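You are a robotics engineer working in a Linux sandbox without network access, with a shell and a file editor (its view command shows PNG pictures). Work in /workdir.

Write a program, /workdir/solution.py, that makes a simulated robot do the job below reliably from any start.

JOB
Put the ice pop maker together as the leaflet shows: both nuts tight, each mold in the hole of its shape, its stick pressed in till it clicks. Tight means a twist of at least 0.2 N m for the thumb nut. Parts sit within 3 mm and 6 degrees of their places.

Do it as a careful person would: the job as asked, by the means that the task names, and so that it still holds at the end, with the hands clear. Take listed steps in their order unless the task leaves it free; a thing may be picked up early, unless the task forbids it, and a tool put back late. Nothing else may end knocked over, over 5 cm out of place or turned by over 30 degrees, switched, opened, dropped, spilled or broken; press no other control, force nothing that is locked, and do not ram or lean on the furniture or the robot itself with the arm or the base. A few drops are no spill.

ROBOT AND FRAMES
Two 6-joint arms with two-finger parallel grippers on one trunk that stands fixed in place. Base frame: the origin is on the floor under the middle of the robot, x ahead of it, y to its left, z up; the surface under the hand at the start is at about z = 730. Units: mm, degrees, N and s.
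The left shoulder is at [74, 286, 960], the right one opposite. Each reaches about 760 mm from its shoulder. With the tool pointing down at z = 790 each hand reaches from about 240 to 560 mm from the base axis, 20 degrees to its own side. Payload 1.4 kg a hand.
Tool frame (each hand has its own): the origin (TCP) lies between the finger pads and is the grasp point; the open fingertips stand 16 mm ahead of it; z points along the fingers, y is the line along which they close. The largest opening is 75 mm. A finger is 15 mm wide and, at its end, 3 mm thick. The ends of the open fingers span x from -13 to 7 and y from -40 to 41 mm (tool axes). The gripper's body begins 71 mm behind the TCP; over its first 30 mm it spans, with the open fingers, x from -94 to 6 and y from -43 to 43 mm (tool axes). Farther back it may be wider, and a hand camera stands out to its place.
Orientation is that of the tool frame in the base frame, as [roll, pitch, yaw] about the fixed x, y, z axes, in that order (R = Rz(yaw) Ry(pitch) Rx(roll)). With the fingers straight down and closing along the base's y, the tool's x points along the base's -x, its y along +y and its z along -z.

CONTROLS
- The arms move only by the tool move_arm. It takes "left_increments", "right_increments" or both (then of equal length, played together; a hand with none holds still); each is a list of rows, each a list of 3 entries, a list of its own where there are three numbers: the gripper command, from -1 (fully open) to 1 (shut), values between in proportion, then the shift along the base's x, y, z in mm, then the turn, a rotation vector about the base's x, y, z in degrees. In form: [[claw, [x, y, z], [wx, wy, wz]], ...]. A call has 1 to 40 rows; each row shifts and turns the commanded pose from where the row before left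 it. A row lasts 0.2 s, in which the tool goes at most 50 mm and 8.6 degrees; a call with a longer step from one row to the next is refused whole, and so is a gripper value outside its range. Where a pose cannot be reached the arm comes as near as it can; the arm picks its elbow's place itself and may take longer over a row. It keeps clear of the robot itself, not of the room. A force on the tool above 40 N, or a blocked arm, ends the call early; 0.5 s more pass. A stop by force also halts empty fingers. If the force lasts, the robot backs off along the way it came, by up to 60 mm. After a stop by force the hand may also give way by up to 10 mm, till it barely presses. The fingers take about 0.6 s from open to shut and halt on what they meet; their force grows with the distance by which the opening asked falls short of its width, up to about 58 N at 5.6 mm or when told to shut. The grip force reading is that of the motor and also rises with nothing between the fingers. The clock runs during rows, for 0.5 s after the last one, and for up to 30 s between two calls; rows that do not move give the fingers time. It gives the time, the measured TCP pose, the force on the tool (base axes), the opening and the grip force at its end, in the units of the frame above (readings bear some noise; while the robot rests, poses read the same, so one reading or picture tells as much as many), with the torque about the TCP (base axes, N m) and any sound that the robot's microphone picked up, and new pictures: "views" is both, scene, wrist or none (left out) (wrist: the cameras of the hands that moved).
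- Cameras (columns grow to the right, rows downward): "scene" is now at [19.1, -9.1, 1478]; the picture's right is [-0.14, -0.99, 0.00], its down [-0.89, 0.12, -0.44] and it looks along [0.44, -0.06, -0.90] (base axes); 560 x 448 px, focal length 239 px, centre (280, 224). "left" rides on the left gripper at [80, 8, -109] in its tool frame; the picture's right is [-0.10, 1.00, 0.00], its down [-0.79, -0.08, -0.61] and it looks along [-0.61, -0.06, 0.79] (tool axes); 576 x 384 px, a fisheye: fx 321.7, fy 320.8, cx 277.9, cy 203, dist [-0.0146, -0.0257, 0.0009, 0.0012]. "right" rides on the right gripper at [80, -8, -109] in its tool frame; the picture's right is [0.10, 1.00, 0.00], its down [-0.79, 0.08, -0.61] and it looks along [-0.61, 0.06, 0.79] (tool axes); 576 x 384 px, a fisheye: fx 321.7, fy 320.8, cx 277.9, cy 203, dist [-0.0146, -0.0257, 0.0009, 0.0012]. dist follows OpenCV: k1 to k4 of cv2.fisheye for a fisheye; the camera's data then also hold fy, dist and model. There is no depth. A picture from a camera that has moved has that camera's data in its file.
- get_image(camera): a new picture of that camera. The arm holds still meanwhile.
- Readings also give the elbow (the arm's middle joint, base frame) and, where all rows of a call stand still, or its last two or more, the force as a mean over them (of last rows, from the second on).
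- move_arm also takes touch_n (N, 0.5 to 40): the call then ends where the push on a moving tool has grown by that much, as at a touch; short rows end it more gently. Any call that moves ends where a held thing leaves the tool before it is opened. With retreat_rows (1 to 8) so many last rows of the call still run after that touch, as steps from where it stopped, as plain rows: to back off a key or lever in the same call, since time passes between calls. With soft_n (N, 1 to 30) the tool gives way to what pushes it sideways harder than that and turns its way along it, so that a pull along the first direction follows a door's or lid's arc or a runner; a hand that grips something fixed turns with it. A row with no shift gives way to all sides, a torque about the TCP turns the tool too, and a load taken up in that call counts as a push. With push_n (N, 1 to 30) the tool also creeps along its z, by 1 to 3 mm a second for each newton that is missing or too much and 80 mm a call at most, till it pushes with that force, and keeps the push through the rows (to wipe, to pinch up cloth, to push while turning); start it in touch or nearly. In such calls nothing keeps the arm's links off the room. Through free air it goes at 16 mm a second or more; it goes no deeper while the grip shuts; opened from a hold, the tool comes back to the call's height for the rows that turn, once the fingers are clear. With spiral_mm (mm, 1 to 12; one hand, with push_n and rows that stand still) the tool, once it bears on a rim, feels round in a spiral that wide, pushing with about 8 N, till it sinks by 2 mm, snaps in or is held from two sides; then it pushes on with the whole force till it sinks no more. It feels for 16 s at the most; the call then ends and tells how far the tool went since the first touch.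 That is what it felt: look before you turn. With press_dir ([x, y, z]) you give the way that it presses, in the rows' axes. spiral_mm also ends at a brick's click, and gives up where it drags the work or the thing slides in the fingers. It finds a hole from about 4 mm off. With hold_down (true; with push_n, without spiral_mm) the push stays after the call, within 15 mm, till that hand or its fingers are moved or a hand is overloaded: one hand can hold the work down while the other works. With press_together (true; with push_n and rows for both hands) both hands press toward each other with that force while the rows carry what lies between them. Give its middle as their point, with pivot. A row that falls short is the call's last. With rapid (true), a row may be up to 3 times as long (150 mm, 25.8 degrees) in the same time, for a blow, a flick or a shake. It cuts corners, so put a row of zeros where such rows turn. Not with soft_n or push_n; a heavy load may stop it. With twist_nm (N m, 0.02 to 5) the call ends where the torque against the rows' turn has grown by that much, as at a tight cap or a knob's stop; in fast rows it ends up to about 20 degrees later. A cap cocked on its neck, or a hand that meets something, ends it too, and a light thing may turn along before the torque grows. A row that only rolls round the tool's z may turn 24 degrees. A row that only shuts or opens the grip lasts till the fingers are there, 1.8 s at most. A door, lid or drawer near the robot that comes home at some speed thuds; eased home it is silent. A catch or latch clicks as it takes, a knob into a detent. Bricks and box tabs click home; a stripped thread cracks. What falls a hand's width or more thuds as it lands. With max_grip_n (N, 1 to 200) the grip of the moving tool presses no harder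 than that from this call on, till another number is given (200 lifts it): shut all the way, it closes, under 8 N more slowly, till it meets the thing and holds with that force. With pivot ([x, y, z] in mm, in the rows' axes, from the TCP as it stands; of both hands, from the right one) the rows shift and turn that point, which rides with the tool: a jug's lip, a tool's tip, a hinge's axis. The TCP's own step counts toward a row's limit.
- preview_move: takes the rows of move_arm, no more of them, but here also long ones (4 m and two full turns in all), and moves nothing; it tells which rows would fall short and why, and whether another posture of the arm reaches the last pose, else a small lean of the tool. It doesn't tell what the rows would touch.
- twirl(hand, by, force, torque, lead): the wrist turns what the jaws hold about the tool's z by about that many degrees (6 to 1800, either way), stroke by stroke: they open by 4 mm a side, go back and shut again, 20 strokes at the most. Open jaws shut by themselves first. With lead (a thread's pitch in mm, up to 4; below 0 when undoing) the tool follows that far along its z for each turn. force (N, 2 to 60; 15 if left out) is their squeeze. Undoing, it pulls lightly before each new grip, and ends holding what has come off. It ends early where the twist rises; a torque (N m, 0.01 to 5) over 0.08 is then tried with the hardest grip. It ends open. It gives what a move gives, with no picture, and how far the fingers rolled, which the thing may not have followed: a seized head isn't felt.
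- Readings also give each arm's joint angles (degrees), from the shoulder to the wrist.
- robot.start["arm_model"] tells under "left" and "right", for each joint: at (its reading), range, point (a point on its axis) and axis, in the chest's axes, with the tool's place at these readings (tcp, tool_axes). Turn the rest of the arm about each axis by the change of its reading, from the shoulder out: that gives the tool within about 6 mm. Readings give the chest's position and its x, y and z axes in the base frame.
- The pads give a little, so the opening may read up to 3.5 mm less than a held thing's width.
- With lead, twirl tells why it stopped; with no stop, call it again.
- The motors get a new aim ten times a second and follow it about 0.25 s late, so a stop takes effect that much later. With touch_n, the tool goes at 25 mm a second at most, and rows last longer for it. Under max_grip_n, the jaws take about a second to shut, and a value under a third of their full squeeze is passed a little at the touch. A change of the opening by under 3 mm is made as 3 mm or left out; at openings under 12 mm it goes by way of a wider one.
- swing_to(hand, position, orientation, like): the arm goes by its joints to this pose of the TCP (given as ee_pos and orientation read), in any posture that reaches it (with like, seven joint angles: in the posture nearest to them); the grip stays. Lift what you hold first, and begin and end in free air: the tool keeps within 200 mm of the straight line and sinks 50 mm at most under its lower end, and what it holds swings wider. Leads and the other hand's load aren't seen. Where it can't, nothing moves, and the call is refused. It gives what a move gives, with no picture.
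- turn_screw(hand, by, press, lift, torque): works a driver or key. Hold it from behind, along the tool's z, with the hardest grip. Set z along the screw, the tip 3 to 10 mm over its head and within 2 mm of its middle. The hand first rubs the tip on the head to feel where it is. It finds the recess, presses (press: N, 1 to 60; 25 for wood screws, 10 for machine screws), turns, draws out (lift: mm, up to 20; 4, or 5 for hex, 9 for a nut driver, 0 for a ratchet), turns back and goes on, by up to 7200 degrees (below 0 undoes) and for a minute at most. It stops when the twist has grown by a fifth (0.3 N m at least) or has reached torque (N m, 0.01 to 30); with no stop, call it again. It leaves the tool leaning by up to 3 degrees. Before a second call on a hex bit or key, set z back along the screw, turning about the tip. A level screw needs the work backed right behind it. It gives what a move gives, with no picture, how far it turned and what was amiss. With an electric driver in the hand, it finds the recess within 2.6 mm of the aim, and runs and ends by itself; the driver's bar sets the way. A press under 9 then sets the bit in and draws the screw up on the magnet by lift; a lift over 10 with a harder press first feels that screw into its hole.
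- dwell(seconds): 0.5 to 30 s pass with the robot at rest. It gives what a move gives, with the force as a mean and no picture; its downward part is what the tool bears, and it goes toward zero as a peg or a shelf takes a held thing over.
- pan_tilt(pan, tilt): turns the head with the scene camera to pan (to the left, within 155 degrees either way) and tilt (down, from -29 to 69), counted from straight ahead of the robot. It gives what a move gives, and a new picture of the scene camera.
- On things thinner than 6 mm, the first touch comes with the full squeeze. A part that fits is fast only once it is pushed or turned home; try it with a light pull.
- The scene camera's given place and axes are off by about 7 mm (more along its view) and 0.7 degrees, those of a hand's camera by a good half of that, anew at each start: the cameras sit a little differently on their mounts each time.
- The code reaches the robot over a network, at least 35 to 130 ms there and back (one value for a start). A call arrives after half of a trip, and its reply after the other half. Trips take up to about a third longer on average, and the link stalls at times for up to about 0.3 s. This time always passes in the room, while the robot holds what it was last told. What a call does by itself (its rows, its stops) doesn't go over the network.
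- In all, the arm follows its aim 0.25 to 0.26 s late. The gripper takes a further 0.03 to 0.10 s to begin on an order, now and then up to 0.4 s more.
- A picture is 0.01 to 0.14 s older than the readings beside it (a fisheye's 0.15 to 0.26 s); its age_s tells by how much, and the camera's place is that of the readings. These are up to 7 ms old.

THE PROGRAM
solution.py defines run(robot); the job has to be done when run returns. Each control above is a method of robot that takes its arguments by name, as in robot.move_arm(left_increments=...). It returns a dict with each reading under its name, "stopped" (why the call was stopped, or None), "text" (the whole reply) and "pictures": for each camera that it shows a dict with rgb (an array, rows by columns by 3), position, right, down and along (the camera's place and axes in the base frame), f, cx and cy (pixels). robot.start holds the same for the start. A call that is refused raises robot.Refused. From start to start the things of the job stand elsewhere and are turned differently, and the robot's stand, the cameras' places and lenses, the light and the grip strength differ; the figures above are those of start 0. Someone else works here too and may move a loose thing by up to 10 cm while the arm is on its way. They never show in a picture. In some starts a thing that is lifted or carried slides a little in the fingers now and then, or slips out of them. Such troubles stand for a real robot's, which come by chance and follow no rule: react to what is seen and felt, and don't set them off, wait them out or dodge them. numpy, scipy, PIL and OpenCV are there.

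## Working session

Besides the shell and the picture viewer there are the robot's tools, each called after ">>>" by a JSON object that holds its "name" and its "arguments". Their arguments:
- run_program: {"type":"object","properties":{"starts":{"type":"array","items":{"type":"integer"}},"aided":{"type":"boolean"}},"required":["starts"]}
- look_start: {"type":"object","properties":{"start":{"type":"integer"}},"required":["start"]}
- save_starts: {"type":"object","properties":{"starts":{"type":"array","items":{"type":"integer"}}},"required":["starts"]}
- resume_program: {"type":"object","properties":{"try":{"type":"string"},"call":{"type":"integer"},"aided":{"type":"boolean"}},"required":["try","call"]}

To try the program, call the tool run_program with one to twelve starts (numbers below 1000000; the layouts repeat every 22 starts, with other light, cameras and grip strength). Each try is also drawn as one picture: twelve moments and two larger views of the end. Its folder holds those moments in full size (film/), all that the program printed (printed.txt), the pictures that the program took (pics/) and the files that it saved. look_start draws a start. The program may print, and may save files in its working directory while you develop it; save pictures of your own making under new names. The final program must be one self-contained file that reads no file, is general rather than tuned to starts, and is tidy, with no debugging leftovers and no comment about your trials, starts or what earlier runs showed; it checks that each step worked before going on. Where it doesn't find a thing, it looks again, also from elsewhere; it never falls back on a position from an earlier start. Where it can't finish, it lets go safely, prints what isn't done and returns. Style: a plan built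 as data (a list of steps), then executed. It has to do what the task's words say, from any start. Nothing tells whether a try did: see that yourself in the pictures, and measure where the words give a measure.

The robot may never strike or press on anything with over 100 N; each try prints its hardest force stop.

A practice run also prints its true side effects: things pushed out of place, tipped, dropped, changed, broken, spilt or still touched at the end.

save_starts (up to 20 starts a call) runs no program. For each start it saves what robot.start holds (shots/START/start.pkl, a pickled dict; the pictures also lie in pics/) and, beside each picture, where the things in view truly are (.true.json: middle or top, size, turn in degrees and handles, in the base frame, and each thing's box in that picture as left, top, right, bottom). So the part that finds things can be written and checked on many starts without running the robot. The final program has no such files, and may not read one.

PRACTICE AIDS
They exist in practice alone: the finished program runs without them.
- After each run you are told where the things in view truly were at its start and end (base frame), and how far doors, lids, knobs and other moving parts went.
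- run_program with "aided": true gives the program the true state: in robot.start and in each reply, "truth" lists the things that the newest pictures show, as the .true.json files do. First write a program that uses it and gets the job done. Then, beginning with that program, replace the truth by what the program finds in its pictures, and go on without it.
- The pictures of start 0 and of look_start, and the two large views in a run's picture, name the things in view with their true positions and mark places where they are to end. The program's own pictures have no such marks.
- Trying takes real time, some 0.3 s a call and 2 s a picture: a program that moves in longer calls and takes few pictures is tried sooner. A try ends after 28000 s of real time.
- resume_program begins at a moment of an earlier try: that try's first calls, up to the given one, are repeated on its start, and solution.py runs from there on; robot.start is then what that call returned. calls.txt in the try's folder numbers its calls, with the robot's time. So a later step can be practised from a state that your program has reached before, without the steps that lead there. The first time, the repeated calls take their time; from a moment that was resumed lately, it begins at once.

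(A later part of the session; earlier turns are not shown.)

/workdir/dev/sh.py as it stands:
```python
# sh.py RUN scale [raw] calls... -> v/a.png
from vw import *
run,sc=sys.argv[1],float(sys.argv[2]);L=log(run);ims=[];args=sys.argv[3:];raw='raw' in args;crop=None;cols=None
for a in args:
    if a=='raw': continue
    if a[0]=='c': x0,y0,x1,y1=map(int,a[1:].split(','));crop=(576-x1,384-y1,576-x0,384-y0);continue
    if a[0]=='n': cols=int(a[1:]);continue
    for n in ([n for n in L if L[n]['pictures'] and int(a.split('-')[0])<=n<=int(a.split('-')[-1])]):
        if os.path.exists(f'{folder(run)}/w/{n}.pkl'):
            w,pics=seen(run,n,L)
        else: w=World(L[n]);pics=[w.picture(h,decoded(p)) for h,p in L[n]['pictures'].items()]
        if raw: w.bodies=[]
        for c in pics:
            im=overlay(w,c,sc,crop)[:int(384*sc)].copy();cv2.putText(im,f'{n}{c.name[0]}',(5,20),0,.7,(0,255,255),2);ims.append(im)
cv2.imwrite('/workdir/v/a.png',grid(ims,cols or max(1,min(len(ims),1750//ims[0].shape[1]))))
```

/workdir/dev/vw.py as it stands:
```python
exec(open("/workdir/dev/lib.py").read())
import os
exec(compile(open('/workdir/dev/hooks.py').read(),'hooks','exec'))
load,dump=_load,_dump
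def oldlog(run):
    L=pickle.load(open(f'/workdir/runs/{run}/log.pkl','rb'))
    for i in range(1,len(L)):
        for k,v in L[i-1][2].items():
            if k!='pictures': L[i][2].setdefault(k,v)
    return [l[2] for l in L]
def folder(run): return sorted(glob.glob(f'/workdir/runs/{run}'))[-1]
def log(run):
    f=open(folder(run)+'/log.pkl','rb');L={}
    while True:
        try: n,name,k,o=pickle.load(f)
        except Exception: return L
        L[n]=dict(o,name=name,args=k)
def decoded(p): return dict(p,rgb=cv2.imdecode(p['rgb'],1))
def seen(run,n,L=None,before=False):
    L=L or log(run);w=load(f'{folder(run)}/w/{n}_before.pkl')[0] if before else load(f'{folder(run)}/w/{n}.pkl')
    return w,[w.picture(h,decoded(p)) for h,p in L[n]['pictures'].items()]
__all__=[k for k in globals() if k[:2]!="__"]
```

>>> {"name": "run_program", "arguments": {"starts": [65,62,78,59,61,63,64,89,91,46,50,51], "aided": true}}

```text
start 65: the program ran to its end; ended at 1850 s after 912 calls; force stops 0; side effects: none; picture: runs/041_start65/film.png
truly, at the start (base frame, mm): freezer base middle [440.0, -115.0, 747.0], turned -90.0 degrees; end stand middle [379.0, -502.0, 782.0], turned -91.0 degrees; end stand middle [474.0, -504.0, 782.0], turned -91.0 degrees; mold plate middle [390.0, 260.0, 761.0], turned 0.0 degrees; round mold middle [300.0, 150.0, 782.0], turned 0.0 degrees; round mold middle [328.0, 68.0, 782.0], turned -13.0 degrees; square mold middle [390.0, 150.0, 782.0], turned 0.0 degrees; square mold middle [390.0, 88.0, 782.0], turned 0.0 degrees; flat mold middle [480.0, 150.0, 782.0], turned 0.0 degrees; flat mold middle [480.0, 88.0, 782.0], turned 0.0 degrees; thumb nut middle [222.0, -304.0, 743.0], turned -99.0 degrees; thumb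 nut middle [276.0, -500.0, 747.0], turned 83.0 degrees; round pop stick middle [381.0, -332.0, 800.0], turned -91.0 degrees; round pop stick middle [244.0, -427.0, 762.0], turned 145.0 degrees; square pop stick middle [455.0, -409.0, 800.0], turned -91.0 degrees; square pop stick middle [306.0, -331.0, 800.0], turned -91.0 degrees
truly, at the end (base frame, mm): freezer base middle [413.0, -110.0, 747.0], turned -87.0 degrees; end stand middle [421.0, -228.0, 794.0], turned -87.0 degrees; mold plate middle [413.0, -110.0, 831.0], turned -87.0 degrees; round mold middle [366.0, -47.0, 797.0], turned 33.0 degrees; round mold middle [460.0, -173.0, 797.0], turned -58.0 degrees; square mold middle [370.0, -112.0, 797.0], turned 3.0 degrees; square mold middle [456.0, -107.0, 797.0], turned -86.0 degrees; flat mold middle [452.0, -42.0, 797.0], turned -86.0 degrees; flat mold middle [374.0, -178.0, 797.0], turned 93.0 degrees; thumb nut middle [407.0, 8.0, 834.0], turned -11.0 degrees; thumb nut middle [421.0, -228.0, 834.0], turned 101.0 degrees; round pop stick middle [460.0, -173.0, 834.0], turned 92.0 degrees; round pop stick middle [366.0, -47.0, 834.0], turned -87.0 degrees; square pop stick middle [370.0, -112.0, 834.0], turned 94.0 degrees; square pop stick middle [456.0, -107.0, 834.0], turned 94.0 degrees; flat pop stick middle [452.0, -42.0, 834.0], turned 94.0 degrees
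left [] fails 0 t 1849.8

start 62: the program ran to its end; ended at 1794 s after 917 calls; force stops 0; side effects: none; picture: runs/041_start62/film.png
truly, at the start (base frame, mm): freezer base middle [440.0, -15.0, 747.0], turned -90.0 degrees; end stand middle [390.0, -400.0, 782.0], turned -90.0 degrees; end stand middle [485.0, -400.0, 782.0], turned -90.0 degrees; mold plate middle [390.0, 360.0, 761.0], turned 0.0 degrees; round mold middle [300.0, 250.0, 782.0], turned 0.0 degrees; round mold middle [331.0, 176.0, 782.0], turned -91.0 degrees; square mold middle [390.0, 250.0, 782.0], turned 0.0 degrees; square mold middle [390.0, 188.0, 782.0], turned 0.0 degrees; flat mold middle [480.0, 250.0, 782.0], turned 0.0 degrees; flat mold middle [480.0, 188.0, 782.0], turned 0.0 degrees; thumb nut middle [315.0, -370.0, 747.0], turned -90.0 degrees; thumb nut middle [324.0, -421.0, 747.0], turned 177.0 degrees; round pop stick middle [246.0, -223.0, 762.0], turned -119.0 degrees; round pop stick middle [272.0, -290.0, 799.0], turned -131.0 degrees; square pop stick middle [465.0, -305.0, 800.0], turned -90.0 degrees; square pop stick middle [257.0, -374.0, 760.0], turned -83.0 degrees
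truly, at the end (base frame, mm): freezer base middle [440.0, -15.0, 747.0], turned -90.0 degrees; end stand middle [440.0, -133.0, 794.0], turned -91.0 degrees; mold plate middle [441.0, -14.0, 831.0], turned -90.0 degrees; round mold middle [398.0, 50.0, 797.0], turned 0.0 degrees; round mold middle [485.0, -81.0, 797.0], turned -150.0 degrees; square mold middle [398.0, -14.0, 797.0], turned 0.0 degrees; square mold middle [484.0, -14.0, 797.0], turned 0.0 degrees; flat mold middle [398.0, -80.0, 797.0], turned -89.0 degrees; flat mold middle [484.0, 52.0, 797.0], turned 90.0 degrees; thumb nut middle [440.0, 103.0, 834.0], turned 135.0 degrees; thumb nut middle [440.0, -133.0, 834.0], turned -32.0 degrees; round pop stick middle [398.0, 50.0, 834.0], turned -89.0 degrees; round pop stick middle [485.0, -81.0, 834.0], turned -89.0 degrees; square pop stick middle [484.0, -14.0, 834.0], turned -90.0 degrees; square pop stick middle [398.0, -14.0, 834.0], turned -90.0 degrees; flat pop stick middle [484.0, 52.0, 834.0], turned -90.0 degrees
left [] fails 2 t 1793.9

start 78: the program ran to its end; ended at 1800 s after 972 calls; force stops 0; side effects: none; picture: runs/041_start78/film.png
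truly, at the start (base frame, mm): freezer base middle [440.0, -165.0, 747.0], turned -90.0 degrees; end stand middle [390.0, -550.0, 782.0], turned -90.0 degrees; end stand middle [485.0, -550.0, 782.0], turned -90.0 degrees; mold plate middle [390.0, 210.0, 761.0], turned 0.0 degrees; round mold middle [300.0, 100.0, 782.0], turned 0.0 degrees; round mold middle [300.0, 38.0, 782.0], turned 0.0 degrees; square mold middle [390.0, 100.0, 782.0], turned 0.0 degrees; square mold middle [390.0, 38.0, 782.0], turned 0.0 degrees; flat mold middle [480.0, 100.0, 782.0], turned 0.0 degrees; flat mold middle [480.0, 38.0, 782.0], turned 0.0 degrees; thumb nut middle [315.0, -520.0, 747.0], turned -90.0 degrees; thumb nut middle [275.0, -580.0, 747.0], turned -90.0 degrees; round pop stick middle [390.0, -380.0, 800.0], turned -90.0 degrees; round pop stick middle [231.0, -511.0, 754.0], turned -170.0 degrees; square pop stick middle [465.0, -455.0, 800.0], turned -90.0 degrees; square pop stick middle [315.0, -380.0, 800.0], turned -90.0 degrees
truly, at the end (base frame, mm): freezer base middle [431.0, -161.0, 747.0], turned -87.0 degrees; end stand middle [438.0, -279.0, 794.0], turned -87.0 degrees; mold plate middle [432.0, -161.0, 831.0], turned -87.0 degrees; round mold middle [387.0, -98.0, 797.0], turned -31.0 degrees; round mold middle [478.0, -224.0, 797.0], turned -59.0 degrees; square mold middle [390.0, -163.0, 797.0], turned -87.0 degrees; square mold middle [475.0, -159.0, 797.0], turned 4.0 degrees; flat mold middle [393.0, -229.0, 797.0], turned -88.0 degrees; flat mold middle [471.0, -92.0, 797.0], turned -88.0 degrees; thumb nut middle [425.0, -43.0, 834.0], turned -3.0 degrees; thumb nut middle [438.0, -279.0, 834.0], turned -85.0 degrees; round pop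 stick middle [478.0, -224.0, 834.0], turned -91.0 degrees; round pop stick middle [387.0, -98.0, 834.0], turned -87.0 degrees; square pop stick middle [390.0, -163.0, 834.0], turned 92.0 degrees; square pop stick middle [475.0, -159.0, 834.0], turned 93.0 degrees; flat pop stick middle [394.0, -228.0, 834.0], turned 93.0 degrees
left [] fails 1 t 1799.8

start 59: the program ran to its end; ended at 1661 s after 842 calls; force stops 0; side effects: none; picture: runs/041_start59/film.png
truly, at the start (base frame, mm): freezer base middle [440.0, -165.0, 747.0], turned -90.0 degrees; end stand middle [390.0, -550.0, 782.0], turned -90.0 degrees; end stand middle [485.0, -550.0, 782.0], turned -90.0 degrees; mold plate middle [390.0, 210.0, 761.0], turned 0.0 degrees; round mold middle [300.0, 100.0, 782.0], turned 0.0 degrees; round mold middle [300.0, 38.0, 782.0], turned 0.0 degrees; square mold middle [390.0, 100.0, 782.0], turned 0.0 degrees; square mold middle [390.0, 38.0, 782.0], turned 0.0 degrees; flat mold middle [480.0, 100.0, 782.0], turned 0.0 degrees; flat mold middle [480.0, 38.0, 782.0], turned 0.0 degrees; thumb nut middle [231.0, -571.0, 739.0], turned -3.0 degrees; thumb nut middle [300.0, -582.0, 747.0], turned -97.0 degrees; round pop stick middle [390.0, -380.0, 800.0], turned -90.0 degrees; round pop stick middle [273.0, -447.0, 799.0], turned -84.0 degrees; square pop stick middle [465.0, -455.0, 800.0], turned -90.0 degrees; square pop stick middle [315.0, -380.0, 800.0], turned -90.0 degrees
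truly, at the end (base frame, mm): freezer base middle [432.0, -161.0, 747.0], turned -87.0 degrees; end stand middle [425.0, -44.0, 794.0], turned -87.0 degrees; end stand middle [439.0, -279.0, 794.0], turned -87.0 degrees; mold plate middle [431.0, -162.0, 831.0], turned -87.0 degrees; round mold middle [385.0, -99.0, 797.0], turned -27.0 degrees; round mold middle [477.0, -226.0, 797.0], turned -43.0 degrees; square mold middle [388.0, -164.0, 797.0], turned -87.0 degrees; square mold middle [474.0, -160.0, 797.0], turned -87.0 degrees; flat mold middle [392.0, -230.0, 797.0], turned -88.0 degrees; flat mold middle [470.0, -94.0, 797.0], turned -87.0 degrees; thumb nut middle [425.0, -44.0, 834.0], turned -69.0 degrees; thumb nut middle [439.0, -279.0, 834.0], turned -1.0 degrees; round pop stick middle [477.0, -226.0, 834.0], turned 93.0 degrees; round pop stick middle [385.0, -99.0, 834.0], turned 93.0 degrees; square pop stick middle [388.0, -164.0, 834.0], turned 93.0 degrees; square pop stick middle [474.0, -160.0, 834.0], turned 92.0 degrees
left [] fails 0 t 1660.9

start 61: the program ran to its end; ended at 1888 s after 969 calls; force stops 0; side effects: none; picture: runs/041_start61/film.png
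truly, at the start (base frame, mm): freezer base middle [390.0, -15.0, 747.0], turned -90.0 degrees; end stand middle [340.0, -400.0, 782.0], turned -90.0 degrees; end stand middle [435.0, -400.0, 782.0], turned -90.0 degrees; mold plate middle [340.0, 360.0, 761.0], turned 0.0 degrees; round mold middle [250.0, 250.0, 782.0], turned 0.0 degrees; round mold middle [206.0, 182.0, 782.0], turned 32.0 degrees; square mold middle [340.0, 250.0, 782.0], turned 0.0 degrees; square mold middle [340.0, 188.0, 782.0], turned 0.0 degrees; flat mold middle [430.0, 250.0, 782.0], turned 0.0 degrees; flat mold middle [430.0, 188.0, 782.0], turned 0.0 degrees; thumb nut middle [186.0, -394.0, 744.0], turned 47.0 degrees; thumb nut middle [256.0, -417.0, 747.0], turned -141.0 degrees; round pop stick middle [340.0, -230.0, 800.0], turned -90.0 degrees; round pop stick middle [205.0, -284.0, 762.0], turned 77.0 degrees; square pop stick middle [409.0, -348.0, 760.0], turned -35.0 degrees; square pop stick middle [199.0, -210.0, 761.0], turned -151.0 degrees
truly, at the end (base frame, mm): freezer base middle [390.0, -15.0, 747.0], turned -90.0 degrees; end stand middle [390.0, -133.0, 794.0], turned -91.0 degrees; end stand middle [390.0, 103.0, 794.0], turned -91.0 degrees; mold plate middle [390.0, -15.0, 831.0], turned -90.0 degrees; round mold middle [433.0, -80.0, 797.0], turned -33.0 degrees; round mold middle [347.0, 52.0, 797.0], turned -30.0 degrees; square mold middle [347.0, -14.0, 797.0], turned -89.0 degrees; square mold middle [432.0, -14.0, 797.0], turned 0.0 degrees; flat mold middle [348.0, -81.0, 797.0], turned -90.0 degrees; flat mold middle [432.0, 52.0, 797.0], turned 90.0 degrees; thumb nut middle [390.0, 103.0, 834.0], turned 111.0 degrees; thumb nut middle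 [390.0, -133.0, 834.0], turned 73.0 degrees; round pop stick middle [433.0, -80.0, 834.0], turned -91.0 degrees; round pop stick middle [347.0, 52.0, 834.0], turned -90.0 degrees; square pop stick middle [347.0, -14.0, 834.0], turned 91.0 degrees; square pop stick middle [432.0, -14.0, 834.0], turned 90.0 degrees
left [] fails 3 t 1887.9

start 63: the program ran to its end; ended at 1869 s after 960 calls; force stops 0; side effects: none; picture: runs/041_start63/film.png
truly, at the start (base frame, mm): freezer base middle [540.0, -15.0, 747.0], turned -90.0 degrees; end stand middle [490.0, -400.0, 782.0], turned -90.0 degrees; end stand middle [585.0, -400.0, 782.0], turned -90.0 degrees; mold plate middle [490.0, 360.0, 761.0], turned 0.0 degrees; round mold middle [400.0, 250.0, 782.0], turned 0.0 degrees; round mold middle [362.0, 187.0, 782.0], turned -98.0 degrees; square mold middle [490.0, 250.0, 782.0], turned 0.0 degrees; square mold middle [490.0, 188.0, 782.0], turned 0.0 degrees; flat mold middle [580.0, 250.0, 782.0], turned 0.0 degrees; flat mold middle [580.0, 188.0, 782.0], turned 0.0 degrees; thumb nut middle [422.0, -421.0, 747.0], turned 78.0 degrees; thumb nut middle [334.0, -254.0, 744.0], turned -161.0 degrees; round pop stick middle [490.0, -230.0, 800.0], turned -90.0 degrees; round pop stick middle [445.0, -357.0, 762.0], turned -112.0 degrees; square pop stick middle [565.0, -305.0, 800.0], turned -90.0 degrees; square pop stick middle [360.0, -205.0, 760.0], turned -92.0 degrees
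truly, at the end (base frame, mm): freezer base middle [444.0, -10.0, 747.0], turned -92.0 degrees; end stand middle [440.0, -128.0, 794.0], turned -93.0 degrees; mold plate middle [445.0, -10.0, 831.0], turned -92.0 degrees; round mold middle [404.0, 57.0, 797.0], turned -33.0 degrees; round mold middle [485.0, -77.0, 797.0], turned -134.0 degrees; square mold middle [402.0, -9.0, 797.0], turned -2.0 degrees; square mold middle [487.0, -10.0, 797.0], turned 88.0 degrees; flat mold middle [490.0, 55.0, 797.0], turned -92.0 degrees; flat mold middle [399.0, -75.0, 797.0], turned -92.0 degrees; thumb nut middle [440.0, -128.0, 834.0], turned -58.0 degrees; thumb nut middle [449.0, 108.0, 834.0], turned -27.0 degrees; round pop stick middle [485.0, -77.0, 834.0], turned -92.0 degrees; round pop stick middle [404.0, 57.0, 834.0], turned -92.0 degrees; square pop stick middle [487.0, -10.0, 834.0], turned -93.0 degrees; square pop stick middle [402.0, -9.0, 834.0], turned -92.0 degrees; flat pop stick middle [490.0, 55.0, 834.0], turned -92.0 degrees
left [] fails 0 t 1868.9

start 64: the program ran to its end; ended at 2556 s after 1300 calls; force stops 0; side effects: none; picture: runs/041_start64/film.png
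truly, at the start (base frame, mm): freezer base middle [390.0, -115.0, 747.0], turned -90.0 degrees; end stand middle [340.0, -500.0, 782.0], turned -90.0 degrees; end stand middle [435.0, -500.0, 782.0], turned -90.0 degrees; mold plate middle [340.0, 260.0, 761.0], turned 0.0 degrees; round mold middle [250.0, 150.0, 782.0], turned 0.0 degrees; round mold middle [250.0, 88.0, 782.0], turned 0.0 degrees; square mold middle [340.0, 150.0, 782.0], turned 0.0 degrees; square mold middle [340.0, 88.0, 782.0], turned 0.0 degrees; flat mold middle [430.0, 150.0, 782.0], turned 0.0 degrees; flat mold middle [430.0, 88.0, 782.0], turned 0.0 degrees; thumb nut middle [268.0, -534.0, 747.0], turned -159.0 degrees; thumb nut middle [211.0, -513.0, 747.0], turned 74.0 degrees; round pop stick middle [270.0, -454.0, 762.0], turned 109.0 degrees; round pop stick middle [206.0, -355.0, 762.0], turned 92.0 degrees; square pop stick middle [200.0, -438.0, 760.0], turned -29.0 degrees; square pop stick middle [404.0, -446.0, 760.0], turned 128.0 degrees
truly, at the end (base frame, mm): freezer base middle [390.0, -115.0, 747.0], turned -90.0 degrees; end stand middle [390.0, 3.0, 794.0], turned -90.0 degrees; end stand middle [390.0, -233.0, 794.0], turned -91.0 degrees; mold plate middle [390.0, -115.0, 831.0], turned 90.0 degrees; round mold middle [346.0, -50.0, 797.0], turned -53.0 degrees; round mold middle [433.0, -181.0, 797.0], turned -36.0 degrees; square mold middle [347.0, -115.0, 797.0], turned -90.0 degrees; square mold middle [433.0, -114.0, 797.0], turned -90.0 degrees; flat mold middle [347.0, -181.0, 797.0], turned 91.0 degrees; flat mold middle [433.0, -48.0, 797.0], turned -90.0 degrees; thumb nut middle [390.0, 3.0, 834.0], turned 152.0 degrees; thumb nut middle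 [390.0, -233.0, 834.0], turned -59.0 degrees; round pop stick middle [433.0, -181.0, 834.0], turned -91.0 degrees; round pop stick middle [346.0, -50.0, 834.0], turned -90.0 degrees; square pop stick middle [347.0, -115.0, 834.0], turned 90.0 degrees; square pop stick middle [433.0, -114.0, 834.0], turned -90.0 degrees
left [] fails 3 t 2555.9

start 89: the program ran to its end; ended at 1650 s after 875 calls; force stops 0; side effects: none; picture: runs/041_start89/film.png
truly, at the start (base frame, mm): freezer base middle [490.0, -65.0, 747.0], turned -90.0 degrees; end stand middle [440.0, -450.0, 782.0], turned -90.0 degrees; end stand middle [535.0, -450.0, 782.0], turned -90.0 degrees; mold plate middle [440.0, 310.0, 761.0], turned 0.0 degrees; round mold middle [350.0, 200.0, 782.0], turned 0.0 degrees; round mold middle [350.0, 138.0, 782.0], turned 0.0 degrees; square mold middle [440.0, 200.0, 782.0], turned 0.0 degrees; square mold middle [440.0, 138.0, 782.0], turned 0.0 degrees; flat mold middle [530.0, 200.0, 782.0], turned 0.0 degrees; flat mold middle [530.0, 138.0, 782.0], turned 0.0 degrees; thumb nut middle [344.0, -421.0, 747.0], turned 93.0 degrees; thumb nut middle [282.0, -386.0, 744.0], turned -65.0 degrees; round pop stick middle [297.0, -236.0, 762.0], turned 90.0 degrees; round pop stick middle [365.0, -355.0, 800.0], turned -90.0 degrees; square pop stick middle [515.0, -355.0, 800.0], turned -90.0 degrees; square pop stick middle [365.0, -280.0, 800.0], turned -90.0 degrees
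truly, at the end (base frame, mm): freezer base middle [439.0, -64.0, 747.0], turned -87.0 degrees; end stand middle [446.0, -182.0, 794.0], turned -87.0 degrees; mold plate middle [440.0, -63.0, 831.0], turned -87.0 degrees; round mold middle [394.0, -1.0, 797.0], turned -57.0 degrees; round mold middle [487.0, -127.0, 797.0], turned -3.0 degrees; square mold middle [397.0, -65.0, 797.0], turned 3.0 degrees; square mold middle [482.0, -61.0, 797.0], turned 3.0 degrees; flat mold middle [478.0, 5.0, 797.0], turned -87.0 degrees; flat mold middle [400.0, -131.0, 797.0], turned -87.0 degrees; thumb nut middle [446.0, -182.0, 834.0], turned 88.0 degrees; thumb nut middle [433.0, 54.0, 834.0], turned 7.0 degrees; round pop stick middle [394.0, -1.0, 834.0], turned -85.0 degrees; round pop stick middle [487.0, -127.0, 834.0], turned 86.0 degrees; square pop stick middle [397.0, -65.0, 834.0], turned 94.0 degrees; square pop stick middle [482.0, -61.0, 834.0], turned -86.0 degrees; flat pop stick middle [401.0, -132.0, 834.0], turned -87.0 degrees
left [] fails 0 t 1650.3

start 91: the program ran to its end; ended at 2347 s after 1266 calls; force stops 0; side effects: none; picture: runs/041_start91/film.png
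truly, at the start (base frame, mm): freezer base middle [562.0, -61.0, 747.0], turned -88.0 degrees; end stand middle [540.0, -450.0, 782.0], turned -90.0 degrees; end stand middle [635.0, -450.0, 782.0], turned -90.0 degrees; mold plate middle [540.0, 310.0, 761.0], turned 0.0 degrees; round mold middle [450.0, 200.0, 782.0], turned 0.0 degrees; round mold middle [427.0, 118.0, 782.0], turned -92.0 degrees; square mold middle [540.0, 200.0, 782.0], turned 0.0 degrees; square mold middle [540.0, 138.0, 782.0], turned 0.0 degrees; flat mold middle [630.0, 200.0, 782.0], turned 0.0 degrees; flat mold middle [630.0, 138.0, 782.0], turned 0.0 degrees; thumb nut middle [383.0, -475.0, 744.0], turned 150.0 degrees; thumb nut middle [414.0, -338.0, 747.0], turned 18.0 degrees; round pop stick middle [470.0, -440.0, 762.0], turned 83.0 degrees; round pop stick middle [465.0, -355.0, 800.0], turned -90.0 degrees; square pop stick middle [615.0, -355.0, 800.0], turned -90.0 degrees; square pop stick middle [358.0, -275.0, 753.0], turned 175.0 degrees
truly, at the end (base frame, mm): freezer base middle [438.0, -70.0, 747.0], turned -98.0 degrees; end stand middle [422.0, -187.0, 794.0], turned -99.0 degrees; mold plate middle [439.0, -71.0, 831.0], turned -98.0 degrees; round mold middle [405.0, 2.0, 797.0], turned -10.0 degrees; round mold middle [473.0, -142.0, 797.0], turned -161.0 degrees; square mold middle [481.0, -76.0, 797.0], turned -8.0 degrees; square mold middle [397.0, -65.0, 797.0], turned -8.0 degrees; flat mold middle [491.0, -11.0, 797.0], turned -98.0 degrees; flat mold middle [387.0, -130.0, 797.0], turned -98.0 degrees; thumb nut middle [422.0, -187.0, 834.0], turned 43.0 degrees; thumb nut middle [455.0, 47.0, 834.0], turned 129.0 degrees; round pop stick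 middle [405.0, 2.0, 834.0], turned -97.0 degrees; round pop stick middle [473.0, -142.0, 834.0], turned 81.0 degrees; square pop stick middle [481.0, -76.0, 834.0], turned -98.0 degrees; square pop stick middle [397.0, -65.0, 834.0], turned -100.0 degrees; flat pop stick middle [491.0, -11.0, 834.0], turned 83.0 degrees
left [] fails 2 t 2347.4

start 46: the program ran to its end; ended at 1929 s after 956 calls; force stops 0; side effects: none; picture: runs/041_start46/film.png
truly, at the start (base frame, mm): freezer base middle [490.0, -65.0, 747.0], turned -90.0 degrees; end stand middle [440.0, -450.0, 782.0], turned -90.0 degrees; end stand middle [535.0, -450.0, 782.0], turned -90.0 degrees; mold plate middle [440.0, 310.0, 761.0], turned 0.0 degrees; round mold middle [350.0, 200.0, 782.0], turned 0.0 degrees; round mold middle [350.0, 138.0, 782.0], turned 0.0 degrees; square mold middle [440.0, 200.0, 782.0], turned 0.0 degrees; square mold middle [453.0, 124.0, 782.0], turned 109.0 degrees; flat mold middle [530.0, 200.0, 782.0], turned 0.0 degrees; flat mold middle [530.0, 138.0, 782.0], turned 0.0 degrees; thumb nut middle [308.0, -341.0, 747.0], turned 151.0 degrees; thumb nut middle [317.0, -444.0, 747.0], turned -65.0 degrees; round pop stick middle [440.0, -280.0, 800.0], turned -90.0 degrees; round pop stick middle [365.0, -355.0, 800.0], turned -90.0 degrees; square pop stick middle [515.0, -355.0, 800.0], turned -90.0 degrees; square pop stick middle [279.0, -252.0, 752.0], turned -149.0 degrees
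truly, at the end (base frame, mm): freezer base middle [431.0, -65.0, 747.0], turned -91.0 degrees; end stand middle [430.0, -183.0, 794.0], turned -91.0 degrees; mold plate middle [431.0, -65.0, 831.0], turned -90.0 degrees; round mold middle [389.0, 1.0, 797.0], turned 10.0 degrees; round mold middle [474.0, -131.0, 797.0], turned -19.0 degrees; square mold middle [388.0, -66.0, 797.0], turned 0.0 degrees; square mold middle [474.0, -66.0, 797.0], turned 179.0 degrees; flat mold middle [474.0, 1.0, 797.0], turned -91.0 degrees; flat mold middle [388.0, -131.0, 797.0], turned -91.0 degrees; thumb nut middle [432.0, 53.0, 834.0], turned -66.0 degrees; thumb nut middle [430.0, -183.0, 834.0], turned 91.0 degrees; round pop stick middle [389.0, 1.0, 834.0], turned -91.0 degrees; round pop stick middle [474.0, -131.0, 834.0], turned 90.0 degrees; square pop stick middle [474.0, -66.0, 834.0], turned 90.0 degrees; square pop stick middle [388.0, -66.0, 834.0], turned 90.0 degrees; flat pop stick middle [474.0, 1.0, 834.0], turned -90.0 degrees
left [] fails 0 t 1928.9

start 50: the program ran to its end; ended at 1964 s after 1051 calls; force stops 0; side effects: none; picture: runs/041_start50/film.png
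truly, at the start (base frame, mm): freezer base middle [469.0, -59.0, 747.0], turned -90.0 degrees; end stand middle [440.0, -450.0, 782.0], turned -90.0 degrees; end stand middle [535.0, -450.0, 782.0], turned -90.0 degrees; mold plate middle [440.0, 310.0, 761.0], turned 0.0 degrees; round mold middle [350.0, 200.0, 782.0], turned 0.0 degrees; round mold middle [313.0, 128.0, 782.0], turned -172.0 degrees; square mold middle [440.0, 200.0, 782.0], turned 0.0 degrees; square mold middle [440.0, 138.0, 782.0], turned 0.0 degrees; flat mold middle [530.0, 200.0, 782.0], turned 0.0 degrees; flat mold middle [530.0, 138.0, 782.0], turned 0.0 degrees; thumb nut middle [360.0, -480.0, 747.0], turned -23.0 degrees; thumb nut middle [316.0, -377.0, 747.0], turned -85.0 degrees; round pop stick middle [440.0, -280.0, 800.0], turned -90.0 degrees; round pop stick middle [299.0, -279.0, 762.0], turned -121.0 degrees; square pop stick middle [515.0, -355.0, 800.0], turned -90.0 degrees; square pop stick middle [365.0, -280.0, 800.0], turned -90.0 degrees
truly, at the end (base frame, mm): freezer base middle [446.0, -60.0, 747.0], turned -89.0 degrees; end stand middle [444.0, 58.0, 794.0], turned -90.0 degrees; end stand middle [448.0, -178.0, 794.0], turned -90.0 degrees; mold plate middle [445.0, -61.0, 831.0], turned -89.0 degrees; round mold middle [401.0, 4.0, 797.0], turned -9.0 degrees; round mold middle [491.0, -126.0, 797.0], turned 152.0 degrees; square mold middle [403.0, -61.0, 797.0], turned 1.0 degrees; square mold middle [489.0, -60.0, 797.0], turned 91.0 degrees; flat mold middle [404.0, -127.0, 797.0], turned 89.0 degrees; flat mold middle [488.0, 6.0, 797.0], turned 91.0 degrees; thumb nut middle [448.0, -178.0, 834.0], turned -150.0 degrees; thumb nut middle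 [444.0, 58.0, 834.0], turned 108.0 degrees; round pop stick middle [491.0, -126.0, 834.0], turned -89.0 degrees; round pop stick middle [401.0, 4.0, 834.0], turned -87.0 degrees; square pop stick middle [403.0, -61.0, 834.0], turned 91.0 degrees; square pop stick middle [489.0, -60.0, 834.0], turned -89.0 degrees
left [] fails 0 t 1964.0

start 51: the program ran to its end; ended at 2292 s after 1155 calls; force stops 0; side effects: none; picture: runs/041_start51/film.png
truly, at the start (base frame, mm): freezer base middle [465.0, -161.0, 747.0], turned -88.0 degrees; end stand middle [440.0, -550.0, 782.0], turned -90.0 degrees; end stand middle [535.0, -550.0, 782.0], turned -90.0 degrees; mold plate middle [440.0, 210.0, 761.0], turned 0.0 degrees; round mold middle [350.0, 100.0, 782.0], turned 0.0 degrees; round mold middle [316.0, 29.0, 782.0], turned 154.0 degrees; square mold middle [440.0, 100.0, 782.0], turned 0.0 degrees; square mold middle [440.0, 38.0, 782.0], turned 0.0 degrees; flat mold middle [530.0, 100.0, 782.0], turned 0.0 degrees; flat mold middle [530.0, 38.0, 782.0], turned 0.0 degrees; thumb nut middle [377.0, -581.0, 747.0], turned -161.0 degrees; thumb nut middle [325.0, -580.0, 747.0], turned -90.0 degrees; round pop stick middle [440.0, -380.0, 800.0], turned -90.0 degrees; round pop stick middle [271.0, -493.0, 754.0], turned 131.0 degrees; square pop stick middle [446.0, -499.0, 760.0], turned 125.0 degrees; square pop stick middle [365.0, -380.0, 800.0], turned -90.0 degrees
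truly, at the end (base frame, mm): freezer base middle [438.0, -157.0, 747.0], turned -84.0 degrees; end stand middle [426.0, -40.0, 794.0], turned -85.0 degrees; end stand middle [451.0, -274.0, 794.0], turned -85.0 degrees; mold plate middle [438.0, -156.0, 831.0], turned -84.0 degrees; round mold middle [388.0, -97.0, 797.0], turned -23.0 degrees; round mold middle [488.0, -219.0, 797.0], turned 129.0 degrees; square mold middle [396.0, -161.0, 797.0], turned 6.0 degrees; square mold middle [481.0, -152.0, 797.0], turned 6.0 degrees; flat mold middle [402.0, -227.0, 797.0], turned -84.0 degrees; flat mold middle [474.0, -87.0, 797.0], turned 97.0 degrees; thumb nut middle [451.0, -274.0, 834.0], turned 7.0 degrees; thumb nut middle [426.0, -40.0, 834.0], turned 126.0 degrees; round pop stick middle [488.0, -219.0, 834.0], turned 96.0 degrees; round pop stick middle [388.0, -97.0, 834.0], turned 96.0 degrees; square pop stick middle [396.0, -161.0, 834.0], turned -83.0 degrees; square pop stick middle [481.0, -152.0, 834.0], turned 96.0 degrees
left [] fails 14 t 2292.4
```

```bash
cd /workdir; for d in runs/041_start*; do echo "-- $d snaps $(grep -c 'heard: snap' $d/out.txt) tight $(grep -c 'tighten -> True' $d/out.txt)"; grep -E "attempt [0-9]+:|recovering|heard: [^s]|wedge_on|out of reach" $d/out.txt | cut -c1-150; done
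```

```text
-- runs/041_start46 snaps 6 tight 2
-- runs/041_start50 snaps 6 tight 2
-- runs/041_start51 snaps 6 tight 2
plug far round stick, attempt 1: the square mold is not where it was
plug far round stick, attempt 2: the square mold is not where it was
plug far round stick, attempt 3: the square mold is not where it was
While recovering: the square mold is not where it was
While recovering: the square mold is not where it was
While recovering: the square mold is not where it was
While recovering: the square mold is not where it was
plug far round stick, attempt 4: the square mold is not where it was
plug far round stick, attempt 5: the square mold is not where it was
plug far round stick, attempt 6: the square mold is not where it was
While recovering: the square mold is not where it was
While recovering: the square mold is not where it was
While recovering: the square mold is not where it was
While recovering: the square mold is not where it was
plug far round stick, attempt 7: the square mold is not where it was
plug far round stick, attempt 8: the square mold is not where it was
plug far round stick, attempt 9: the square mold is not where it was
While recovering: the square mold is not where it was
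While recovering: the square mold is not where it was
While recovering: the square mold is not where it was
While recovering: the square mold is not where it was
plug far round stick, attempt 10: the square mold is not where it was
plug far round stick, attempt 11: the square mold is not where it was
plug far round stick, attempt 12: the square mold is not where it was
While recovering: the square mold is not where it was
While recovering: the square mold is not where it was
While recovering: the square mold is not where it was
While recovering: the square mold is not where it was
plug far round stick, attempt 13: the square mold is not where it was
plug far round stick, attempt 14: the square mold is not where it was
-- runs/041_start59 snaps 6 tight 2
-- runs/041_start61 snaps 6 tight 2
screw left nut, attempt 1: no way is found to bring the nut to its place
screw left nut, attempt 2: no way is found to bring the nut to its place
screw left nut, attempt 3: no way is found to bring the nut to its place
-- runs/041_start62 snaps 6 tight 2
  [434] heard: thud [[0.8, 0.2, -0.3]]
place near round mold, attempt 1: the left arm was stopped on its way: stopped in row 14 (left hand): the held thing left the tool; the commanded pose
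place near round mold, attempt 2: the round mold has slipped out of the left hand
-- runs/041_start63 snaps 6 tight 2
-- runs/041_start64 snaps 6 tight 2
screw left nut, attempt 1: no way is found to bring the nut to its place
screw left nut, attempt 2: the nut does not go in
screw left nut, attempt 3: the nut does not go in
-- runs/041_start65 snaps 6 tight 2
-- runs/041_start78 snaps 6 tight 2
screw left nut, attempt 1: the nut has moved
-- runs/041_start89 snaps 6 tight 2
-- runs/041_start91 snaps 6 tight 2
screw right nut, attempt 1: the nut is not where it was
place far square mold, attempt 1: the square mold is not where it was
```

```bash
cd /workdir; n=$(grep -n "plug far round stick #0" runs/041_start51/out.txt | cut -d: -f1); sed -n "$((n-12)),+48p" runs/041_start51/out.txt | cut -c1-170; echo ...;  n=$(grep -n "plug far round stick #13" runs/041_start51/out.txt | cut -d: -f1); sed -n "${n},+22p" runs/041_start51/out.txt | cut -c1-170
```

```text
  [488] pinch flat mold at [526. 102. 782.] left w26 z88 t30 c0.1 exit [ 0.  0. 25.]
  [495] pinch -> opening 25.4
  [498] take -> sup 0.68/139 off plan [ 0.4 -0.3 -0.5  0.3  0.1 -0.1]
  [498] put_down flat mold [351.  38. 737.] [0. 0. 1.]
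  [508] put_down -> flat mold [351.6  37.7 782. ] z[-0.  0.  1.] x[-0.58  0.82 -0.  ] sup 0.79/154
  [508] pinch flat mold at [352.  38. 782.] right w48 z88 t15 c0.1 exit [ 0.  0. 25.]
  [515] stopped: stopped in row 2 (right hand): the held thing left the tool; the commanded pose is now the measured one
  [515] pinch -> opening 47.5
  [518] take -> sup 0.69/150 off plan [-0.4 -1.7 -2.4  0.7  0.3 -0.7]
  [518] insert t15
  [531] insert -> [ 0.2 -0.6  0.4]
  [535] set_in -> [0.  0.2 0.2] sup 0.85/165
== [535] t=1062.3 cpu=91 plug far round stick #0
  [535] pinch round stick at [ 436. -378.  799.] right w11 z82 t15 c0.2 exit [ 0.  0. 70.]
  [544] pinch -> opening 10.9
  [549] take -> sup 0.70/64 off plan [-1.2  1.5  1.5 -0.7 -0.3 -0.2]
  [549] insert t15
  [551] low ['square mold 0.15/134?']
plug far round stick, attempt 1: the square mold is not where it was
  [551] find_again square mold [ 391.8 -158.3  797.2] z[-0.  0.  1.] x[0.99 0.12 0.  ] sup 0.15/134
  [556] low ['square mold 0.75/102?']
  [558] low ['square mold 0.80/69?']
  [560] low ['square mold 0.72/100?']
== [560] t=1123.1 cpu=103 plug far round stick #1
  [560] insert t15
  [562] low ['square mold 0.10/130?']
plug far round stick, attempt 2: the square mold is not where it was
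  [562] find_again square mold [ 391.7 -158.6  796.7] z[-0.  0.  1.] x[0.99 0.11 0.  ] sup 0.10/130
  [567] low ['square mold 0.85/114?']
  [569] low ['square mold 0.60/7?']
  [571] low ['square mold 0.63/40?']
== [571] t=1149.8 cpu=106 plug far round stick #2
  [571] insert t15
  [573] low ['square mold 0.25/130?']
plug far round stick, attempt 3: the square mold is not where it was
  [573] lay_aside round stick [ 481.6 -215.2  911. ] z[0.01 0.01 1.  ] x[ 0.11 -0.99  0.01] sup 0.82/49
  [573] insert t15
  [575] low ['square mold 0.00/0?']
While recovering: the square mold is not where it was
  [575] lay_aside round stick [ 364.5 -454.2  869.9] z[-0.02  0.02  1.  ] x[-0.5  -0.87  0.  ] sup 0.66/62
  [575] insert t16
  [577] low ['square mold 0.00/0?']
While recovering: the square mold is not where it was
  [578] lay_aside round stick [ 360.9 -453.8  908.5] z[-0.02 -0.01  1.  ] x[-0.51 -0.86 -0.02] sup 0.76/62
  [578] insert t15
  [580] low ['square mold 0.00/0?']
While recovering: the square mold is not where it was
  [580] lay_aside round stick [ 359.5 -454.5  867.1] z[-0.    0.01  1.  ] x[ 0.51  0.86 -0.  ] sup 0.77/64
  [580] insert t14
...
== [742] t=1541.0 cpu=144 plug far round stick #13
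  [742] insert t13
  [744] low ['square mold 0.20/131?']
plug far round stick, attempt 14: the square mold is not where it was
  [744] find_again square mold [ 391.8 -158.9  796.8] z[0. 0. 1.] x[ 0.12 -0.99  0.  ] sup 0.20/131
  [749] low ['square mold 0.85/108?']
  [751] low ['square mold 0.59/8?']
  [753] low ['square mold 0.77/107?']
== [753] t=1568.4 cpu=146 plug far round stick #14
  [753] insert t13
  [755] low ['square mold 0.31/131']
  [772] insert -> [2.7 3.9 1.2]
  [776] low ['square mold 0.31/114']
  [776] set_in -> [0.6 3.8 0.9] sup 0.84/72
  [776] pressing -> right t19 w27.0
  [792] heard: snap [[4.3, 0.8, 26.6]]
  [793] drive -> round stick depth 18 force 25 clicked True
  [795] press_home -> [ 0.2 -0.1  0.9]
== [795] t=1631.5 cpu=148 plug far square stick #0
  [795] pinch square stick at [ 362. -378.  799.] right w11 z82 t15 c0.2 exit [ 0.  0. 70.]
  [803] pinch -> opening 11.2
  [808] take -> sup 0.84/50 off plan [ 0.5  0.8 -0.8 -0.2 -0.1 -0.1]
  [808] insert t15
```

```bash
cd /workdir/dev; python3 sh.py 041_start51 1.3 n2 551 573 >/dev/null; cp ../v/a.png ../v/b.png; python3 sh.py 041_start51 1.3 raw n2 551 573 > /dev/null; python3 - <<'EOF'
import cv2,numpy as np
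a=cv2.imread('/workdir/v/a.png');b=cv2.imread('/workdir/v/b.png');cv2.imwrite('/workdir/v/a.png',np.vstack([a,b]))
EOF
grep -n -A14 "^COLOURS" ../src/c_camera.py; grep -n -A12 "^def feature" ../src/c_camera.py
```

```text
5:COLOURS = {
6-    "red": (lambda u, v, light: u - 0.6 * abs(v), 0.12, 0.08),
7-    "green": (lambda u, v, light: np.minimum(-u, v), 0.06, 0.07),
8-    "yellow": (lambda u, v, light: v - 0.3 * u.clip(0) + 2 * (u + 0.02).clip(None, 0), 0.165, 0.06),
9-    "blue": (lambda u, v, light: 0.6 * u.clip(None, 0) - v, 0.06, 0.04),
10-    "sky": (lambda u, v, light: -u - 2 * v.clip(0), 0.06, 0.05),
11-    "white": (lambda u, v, light: 0.3 * np.minimum(light, 0.35) - abs(u) - 0.4 * abs(v), 0.048, 0.022),
12-    "wood": (lambda u, v, light: v - 0.5 * abs(u) + 0.04 * light, 0.068, 0.03),
13-    "dark": (lambda u, v, light: -0.4 * light - abs(u) - abs(v), -0.26, 0.06),
14-}
15-FAR = 1e5
16-
17-
18-def feature(colour, rgb):
19-    red, green, blue = np.moveaxis(rgb, -1, 0)
18:def feature(colour, rgb):
19-    red, green, blue = np.moveaxis(rgb, -1, 0)
20-    total = red + green + blue + 12
21-    return COLOURS[colour][0]((red - green) / total, (green - blue) / total, total / 777)
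22-
23-
24-def ramp(value, low, high):
25-    return np.clip((value - low) / (high - low), 0, 1)
26-
27-
28-def sample(image, pixels, how=cv2.INTER_LINEAR):
29-    """The image's values at an array of pixels (rows x columns x 2)."""
30-    return cv2.remap(image, pixels.astype(np.float32), None, how, borderMode=cv2.BORDER_REPLICATE)
```

View /workdir/v/a.png

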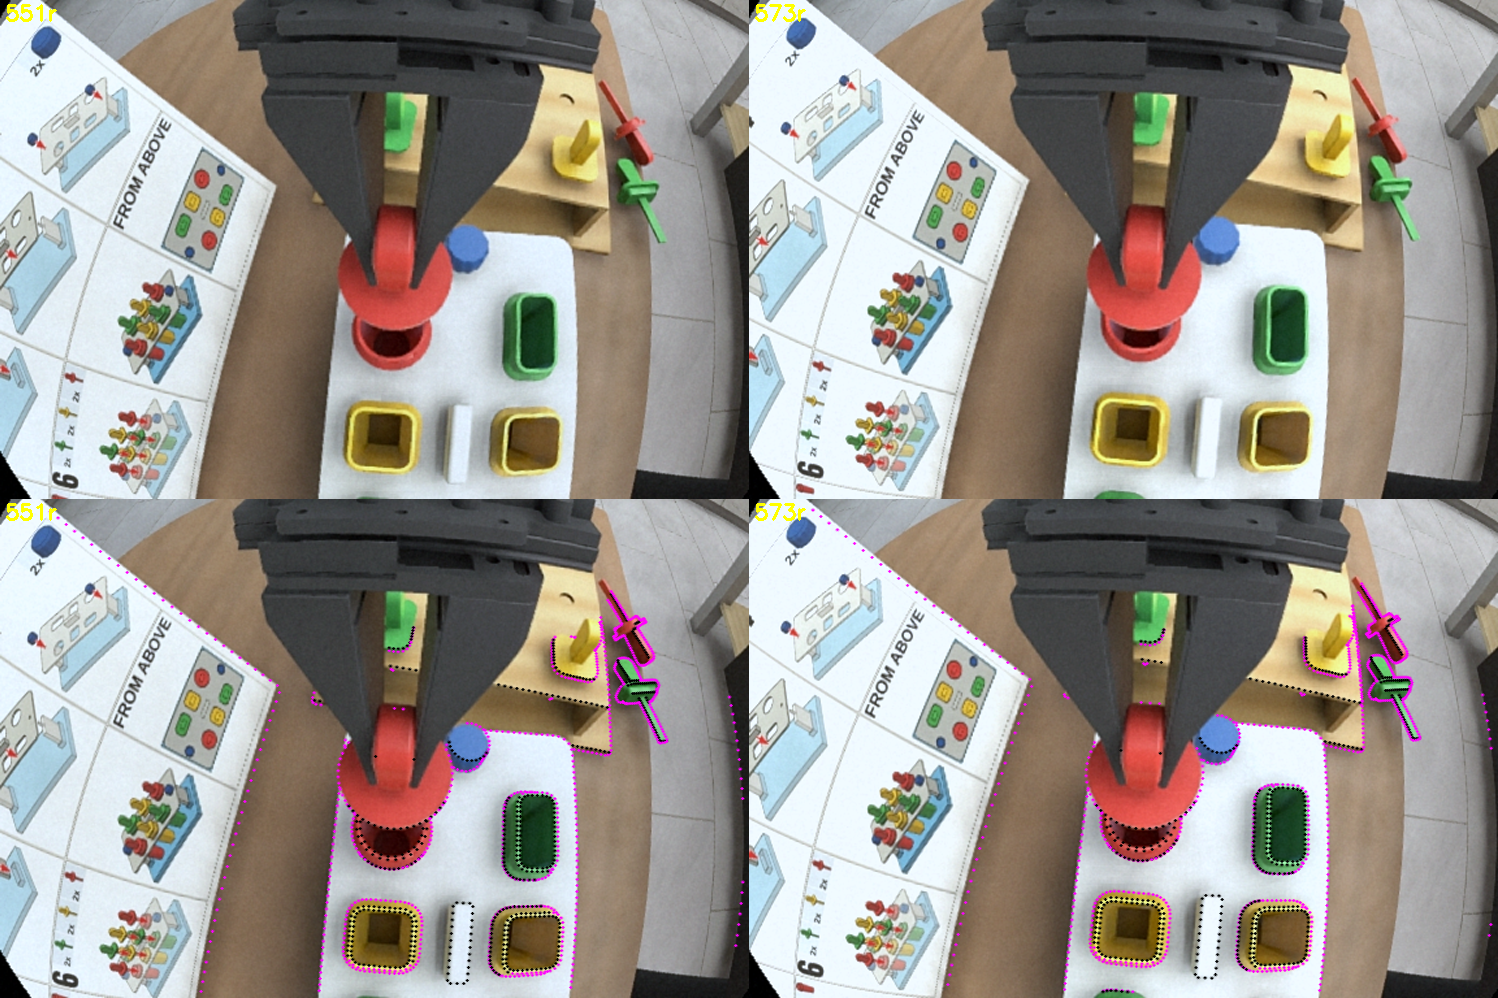

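```bash
cd /workdir/dev; sed -n 20,32p vw.py; sed -n 78,174p ../src/c_camera.py
```

```text
    L=L or log(run);w=load(f'{folder(run)}/w/{n}_before.pkl')[0] if before else load(f'{folder(run)}/w/{n}.pkl')
    return w,[w.picture(h,decoded(p)) for h,p in L[n]['pictures'].items()]
__all__=[k for k in globals() if k[:2]!="__"]
                mask = cv2.polylines(mask, [outline], True, 1, 2 * margin) > 0
                self.cover[mask] = np.minimum(self.cover[mask], norm(cloud - self.T[:3, 3]).min())

    def shows(self, pixels, distances):
        """Whether what lies that far off at these pixels is in the picture and not behind the robot."""
        inside = ((pixels > 4) & (pixels < self.size - 5)).all(-1)
        if self.lens is not None:
            inside &= norm((pixels - self.middle) / self.focal) < 0.98
        whole = np.clip(pixels + 0.5, 0, self.size - 1).astype(int)
        return inside & (self.cover[whole[..., 1], whole[..., 0]] > distances)


def depth_of(shape, T, eye, rays):
    """How far rays from the eye go before they meet a shape at pose T."""
    depth = np.full(len(rays), np.inf)
    to_centre = apply(T, shape.centre) - eye
    near = to_centre @ to_centre - (rays @ to_centre) ** 2 < (shape.radius + 1) ** 2
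    if near.any():
        depth[near] = shape.depth(apply(invert(T), eye), rays[near] @ T[:3, :3])
    return depth


class Edges:
    """The edges of a shape that a picture should show: outlines, and borders of lit top faces."""

    def __init__(self, picture, shape, T, others):
        self.picture, self.shape = picture, shape
        eye = picture.T[:3, 3]
        to_eye = apply(invert(T), eye) - shape.points
        front_a, front_b = (to_eye * shape.faces_a).sum(1) > 0, (to_eye * shape.faces_b).sum(1) > 0
        up_a, up_b = shape.faces_a @ T[2, :3], shape.faces_b @ T[2, :3]
        outline = front_a != front_b
        lit = (np.maximum(up_a * front_a, up_b * front_b) > 0.8) & (abs(up_a - up_b) > 0.6)
        i = np.flatnonzero(outline | lit)
        points = apply(T, shape.points[i])
        shown = picture.shows(picture.pixels(points), norm(points - eye))
        i, points = i[shown], points[shown]
        distance, rays = norm(points - eye), unit(points - eye)
        darker = (shape.faces_a[i] - shape.faces_b[i]) * np.sign(up_b - up_a)[i, None]
        away = np.where(outline[i, None], shape.faces_a[i] + shape.faces_b[i], darker) @ T[:3, :3].T
        across = np.cross(rays, shape.tangents[i] @ T[:3, :3].T)
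        spacing = norm(across) * shape.shares[i] * shape.step * picture.focal[0] / distance
        across = unit(across) * np.sign((across * away).sum(1))[:, None]
        outer = unit(rays + across * 2.5 / picture.focal[0])
        seen = depth_of(shape, T, eye, rays) > distance - 1.5
        behind = depth_of(shape, T, eye, outer)
        alike = np.isfinite(behind)
        for other, T_other in others:
            j = np.flatnonzero(seen)
            both = depth_of(other, T_other, eye, np.vstack([rays[j], outer[j]])).reshape(2, -1)
            seen[j] = (both[0] > distance[j] - 1.5) & (both[1] > distance[j] - 8)
            alike[j] = np.where(both[1] < behind[j], other.colour == shape.colour, alike[j])
            behind[j] = np.minimum(behind[j], both[1])
        by_colour = outline[i] & ~alike
        self.index, self.by_colour = i, by_colour
        self.across, self.weights = across @ T[:3, :3], np.minimum(spacing / 4, 1.0)
        self.keep(seen & (by_colour | lit[i]))

    def keep(self, which):
        self.index, self.by_colour = self.index[which], self.by_colour[which]
        self.across, self.weights = self.across[which], self.weights[which]

    def search(self, T, covariance, limit):
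        """Looks across each edge for steps of the right kind, as far as the pose is in doubt."""
        picture, shape = self.picture, self.shape
        points = apply(T, shape.points[self.index])
        pixels = picture.pixels(points)
        slopes = np.stack([picture.pixels(points + 0.01 * axis) - pixels for axis in (X, Y, Z)], 2) / 0.01
        along = unit((slopes @ (shape.tangents[self.index] @ T[:3, :3].T)[..., None])[..., 0])
        normal = along[:, ::-1] * (1, -1)
        normal *= np.sign((normal * (slopes @ (self.across @ T[:3, :3].T)[..., None])[..., 0]).sum(1))[:, None]
        slopes = (normal[..., None] * slopes).sum(1)
        J = self.jacobian = np.c_[slopes, np.cross(points - apply(T, shape.centre), slopes) * RAD, self.by_colour]
        self.reach = math.ceil(np.clip(2.2 * np.sqrt(np.percentile((J @ covariance * J).sum(1), 90)), 3, limit))
        offsets = np.arange(-self.reach - 2.5, self.reach + 2.6, 0.5)
        line = pixels[:, None] + normal[:, None] * offsets[:, None]
        rgb = sum(sample(picture.rgb, line + along[:, None] * aside, cv2.INTER_CUBIC) for aside in (-1.2, 0, 1.2)) / 3
        rgb = rgb.clip(0)
        step = rgb[:, 5:-3] - rgb[:, 3:-5]
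        strength = np.where(self.by_colour[:, None], norm(step), -step.sum(2) / math.sqrt(3))
        value, (least, drop) = feature(shape.colour, rgb), COLOURS[shape.colour][1:]
        inside, outside = value[:, 1:-9], value[:, 9:-1]
        gate = np.where(self.by_colour[:, None], ramp(inside - outside, drop / 2, drop), 1.0)
        gate *= ramp(np.maximum(inside, value[:, 3:-7]), least - drop / 2, least)
        gate *= picture.shows(line[:, 5:-5], norm(points - picture.T[:3, 3])[:, None])
        before, peak, after = strength[:, :-2], strength[:, 1:-1], strength[:, 2:]
        top = (peak > before) & (peak >= after)
        self.found = offsets[5:-5] + top * 0.25 * (before - after) / np.minimum(before - 2 * peak + after, -1e-6)
        self.trust = top * gate * ramp(peak, 3, 12) * (1 + peak / 30)
        best = np.argsort(-self.trust, axis=1)[:, :6]
        self.found, self.trust = np.take_along_axis(self.found, best, 1), np.take_along_axis(self.trust, best, 1)

    def match(self, expected, spread):
        """Where each edge most likely lies, given where it is expected, and its weight."""
        odds = self.trust * np.exp(-0.5 * ((self.found - expected[:, None]) / spread) ** 2)
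        total = odds.sum(1) + 1e-9
        return (odds * self.found).sum(1) / total, self.weights * total / (total + 0.25)
```

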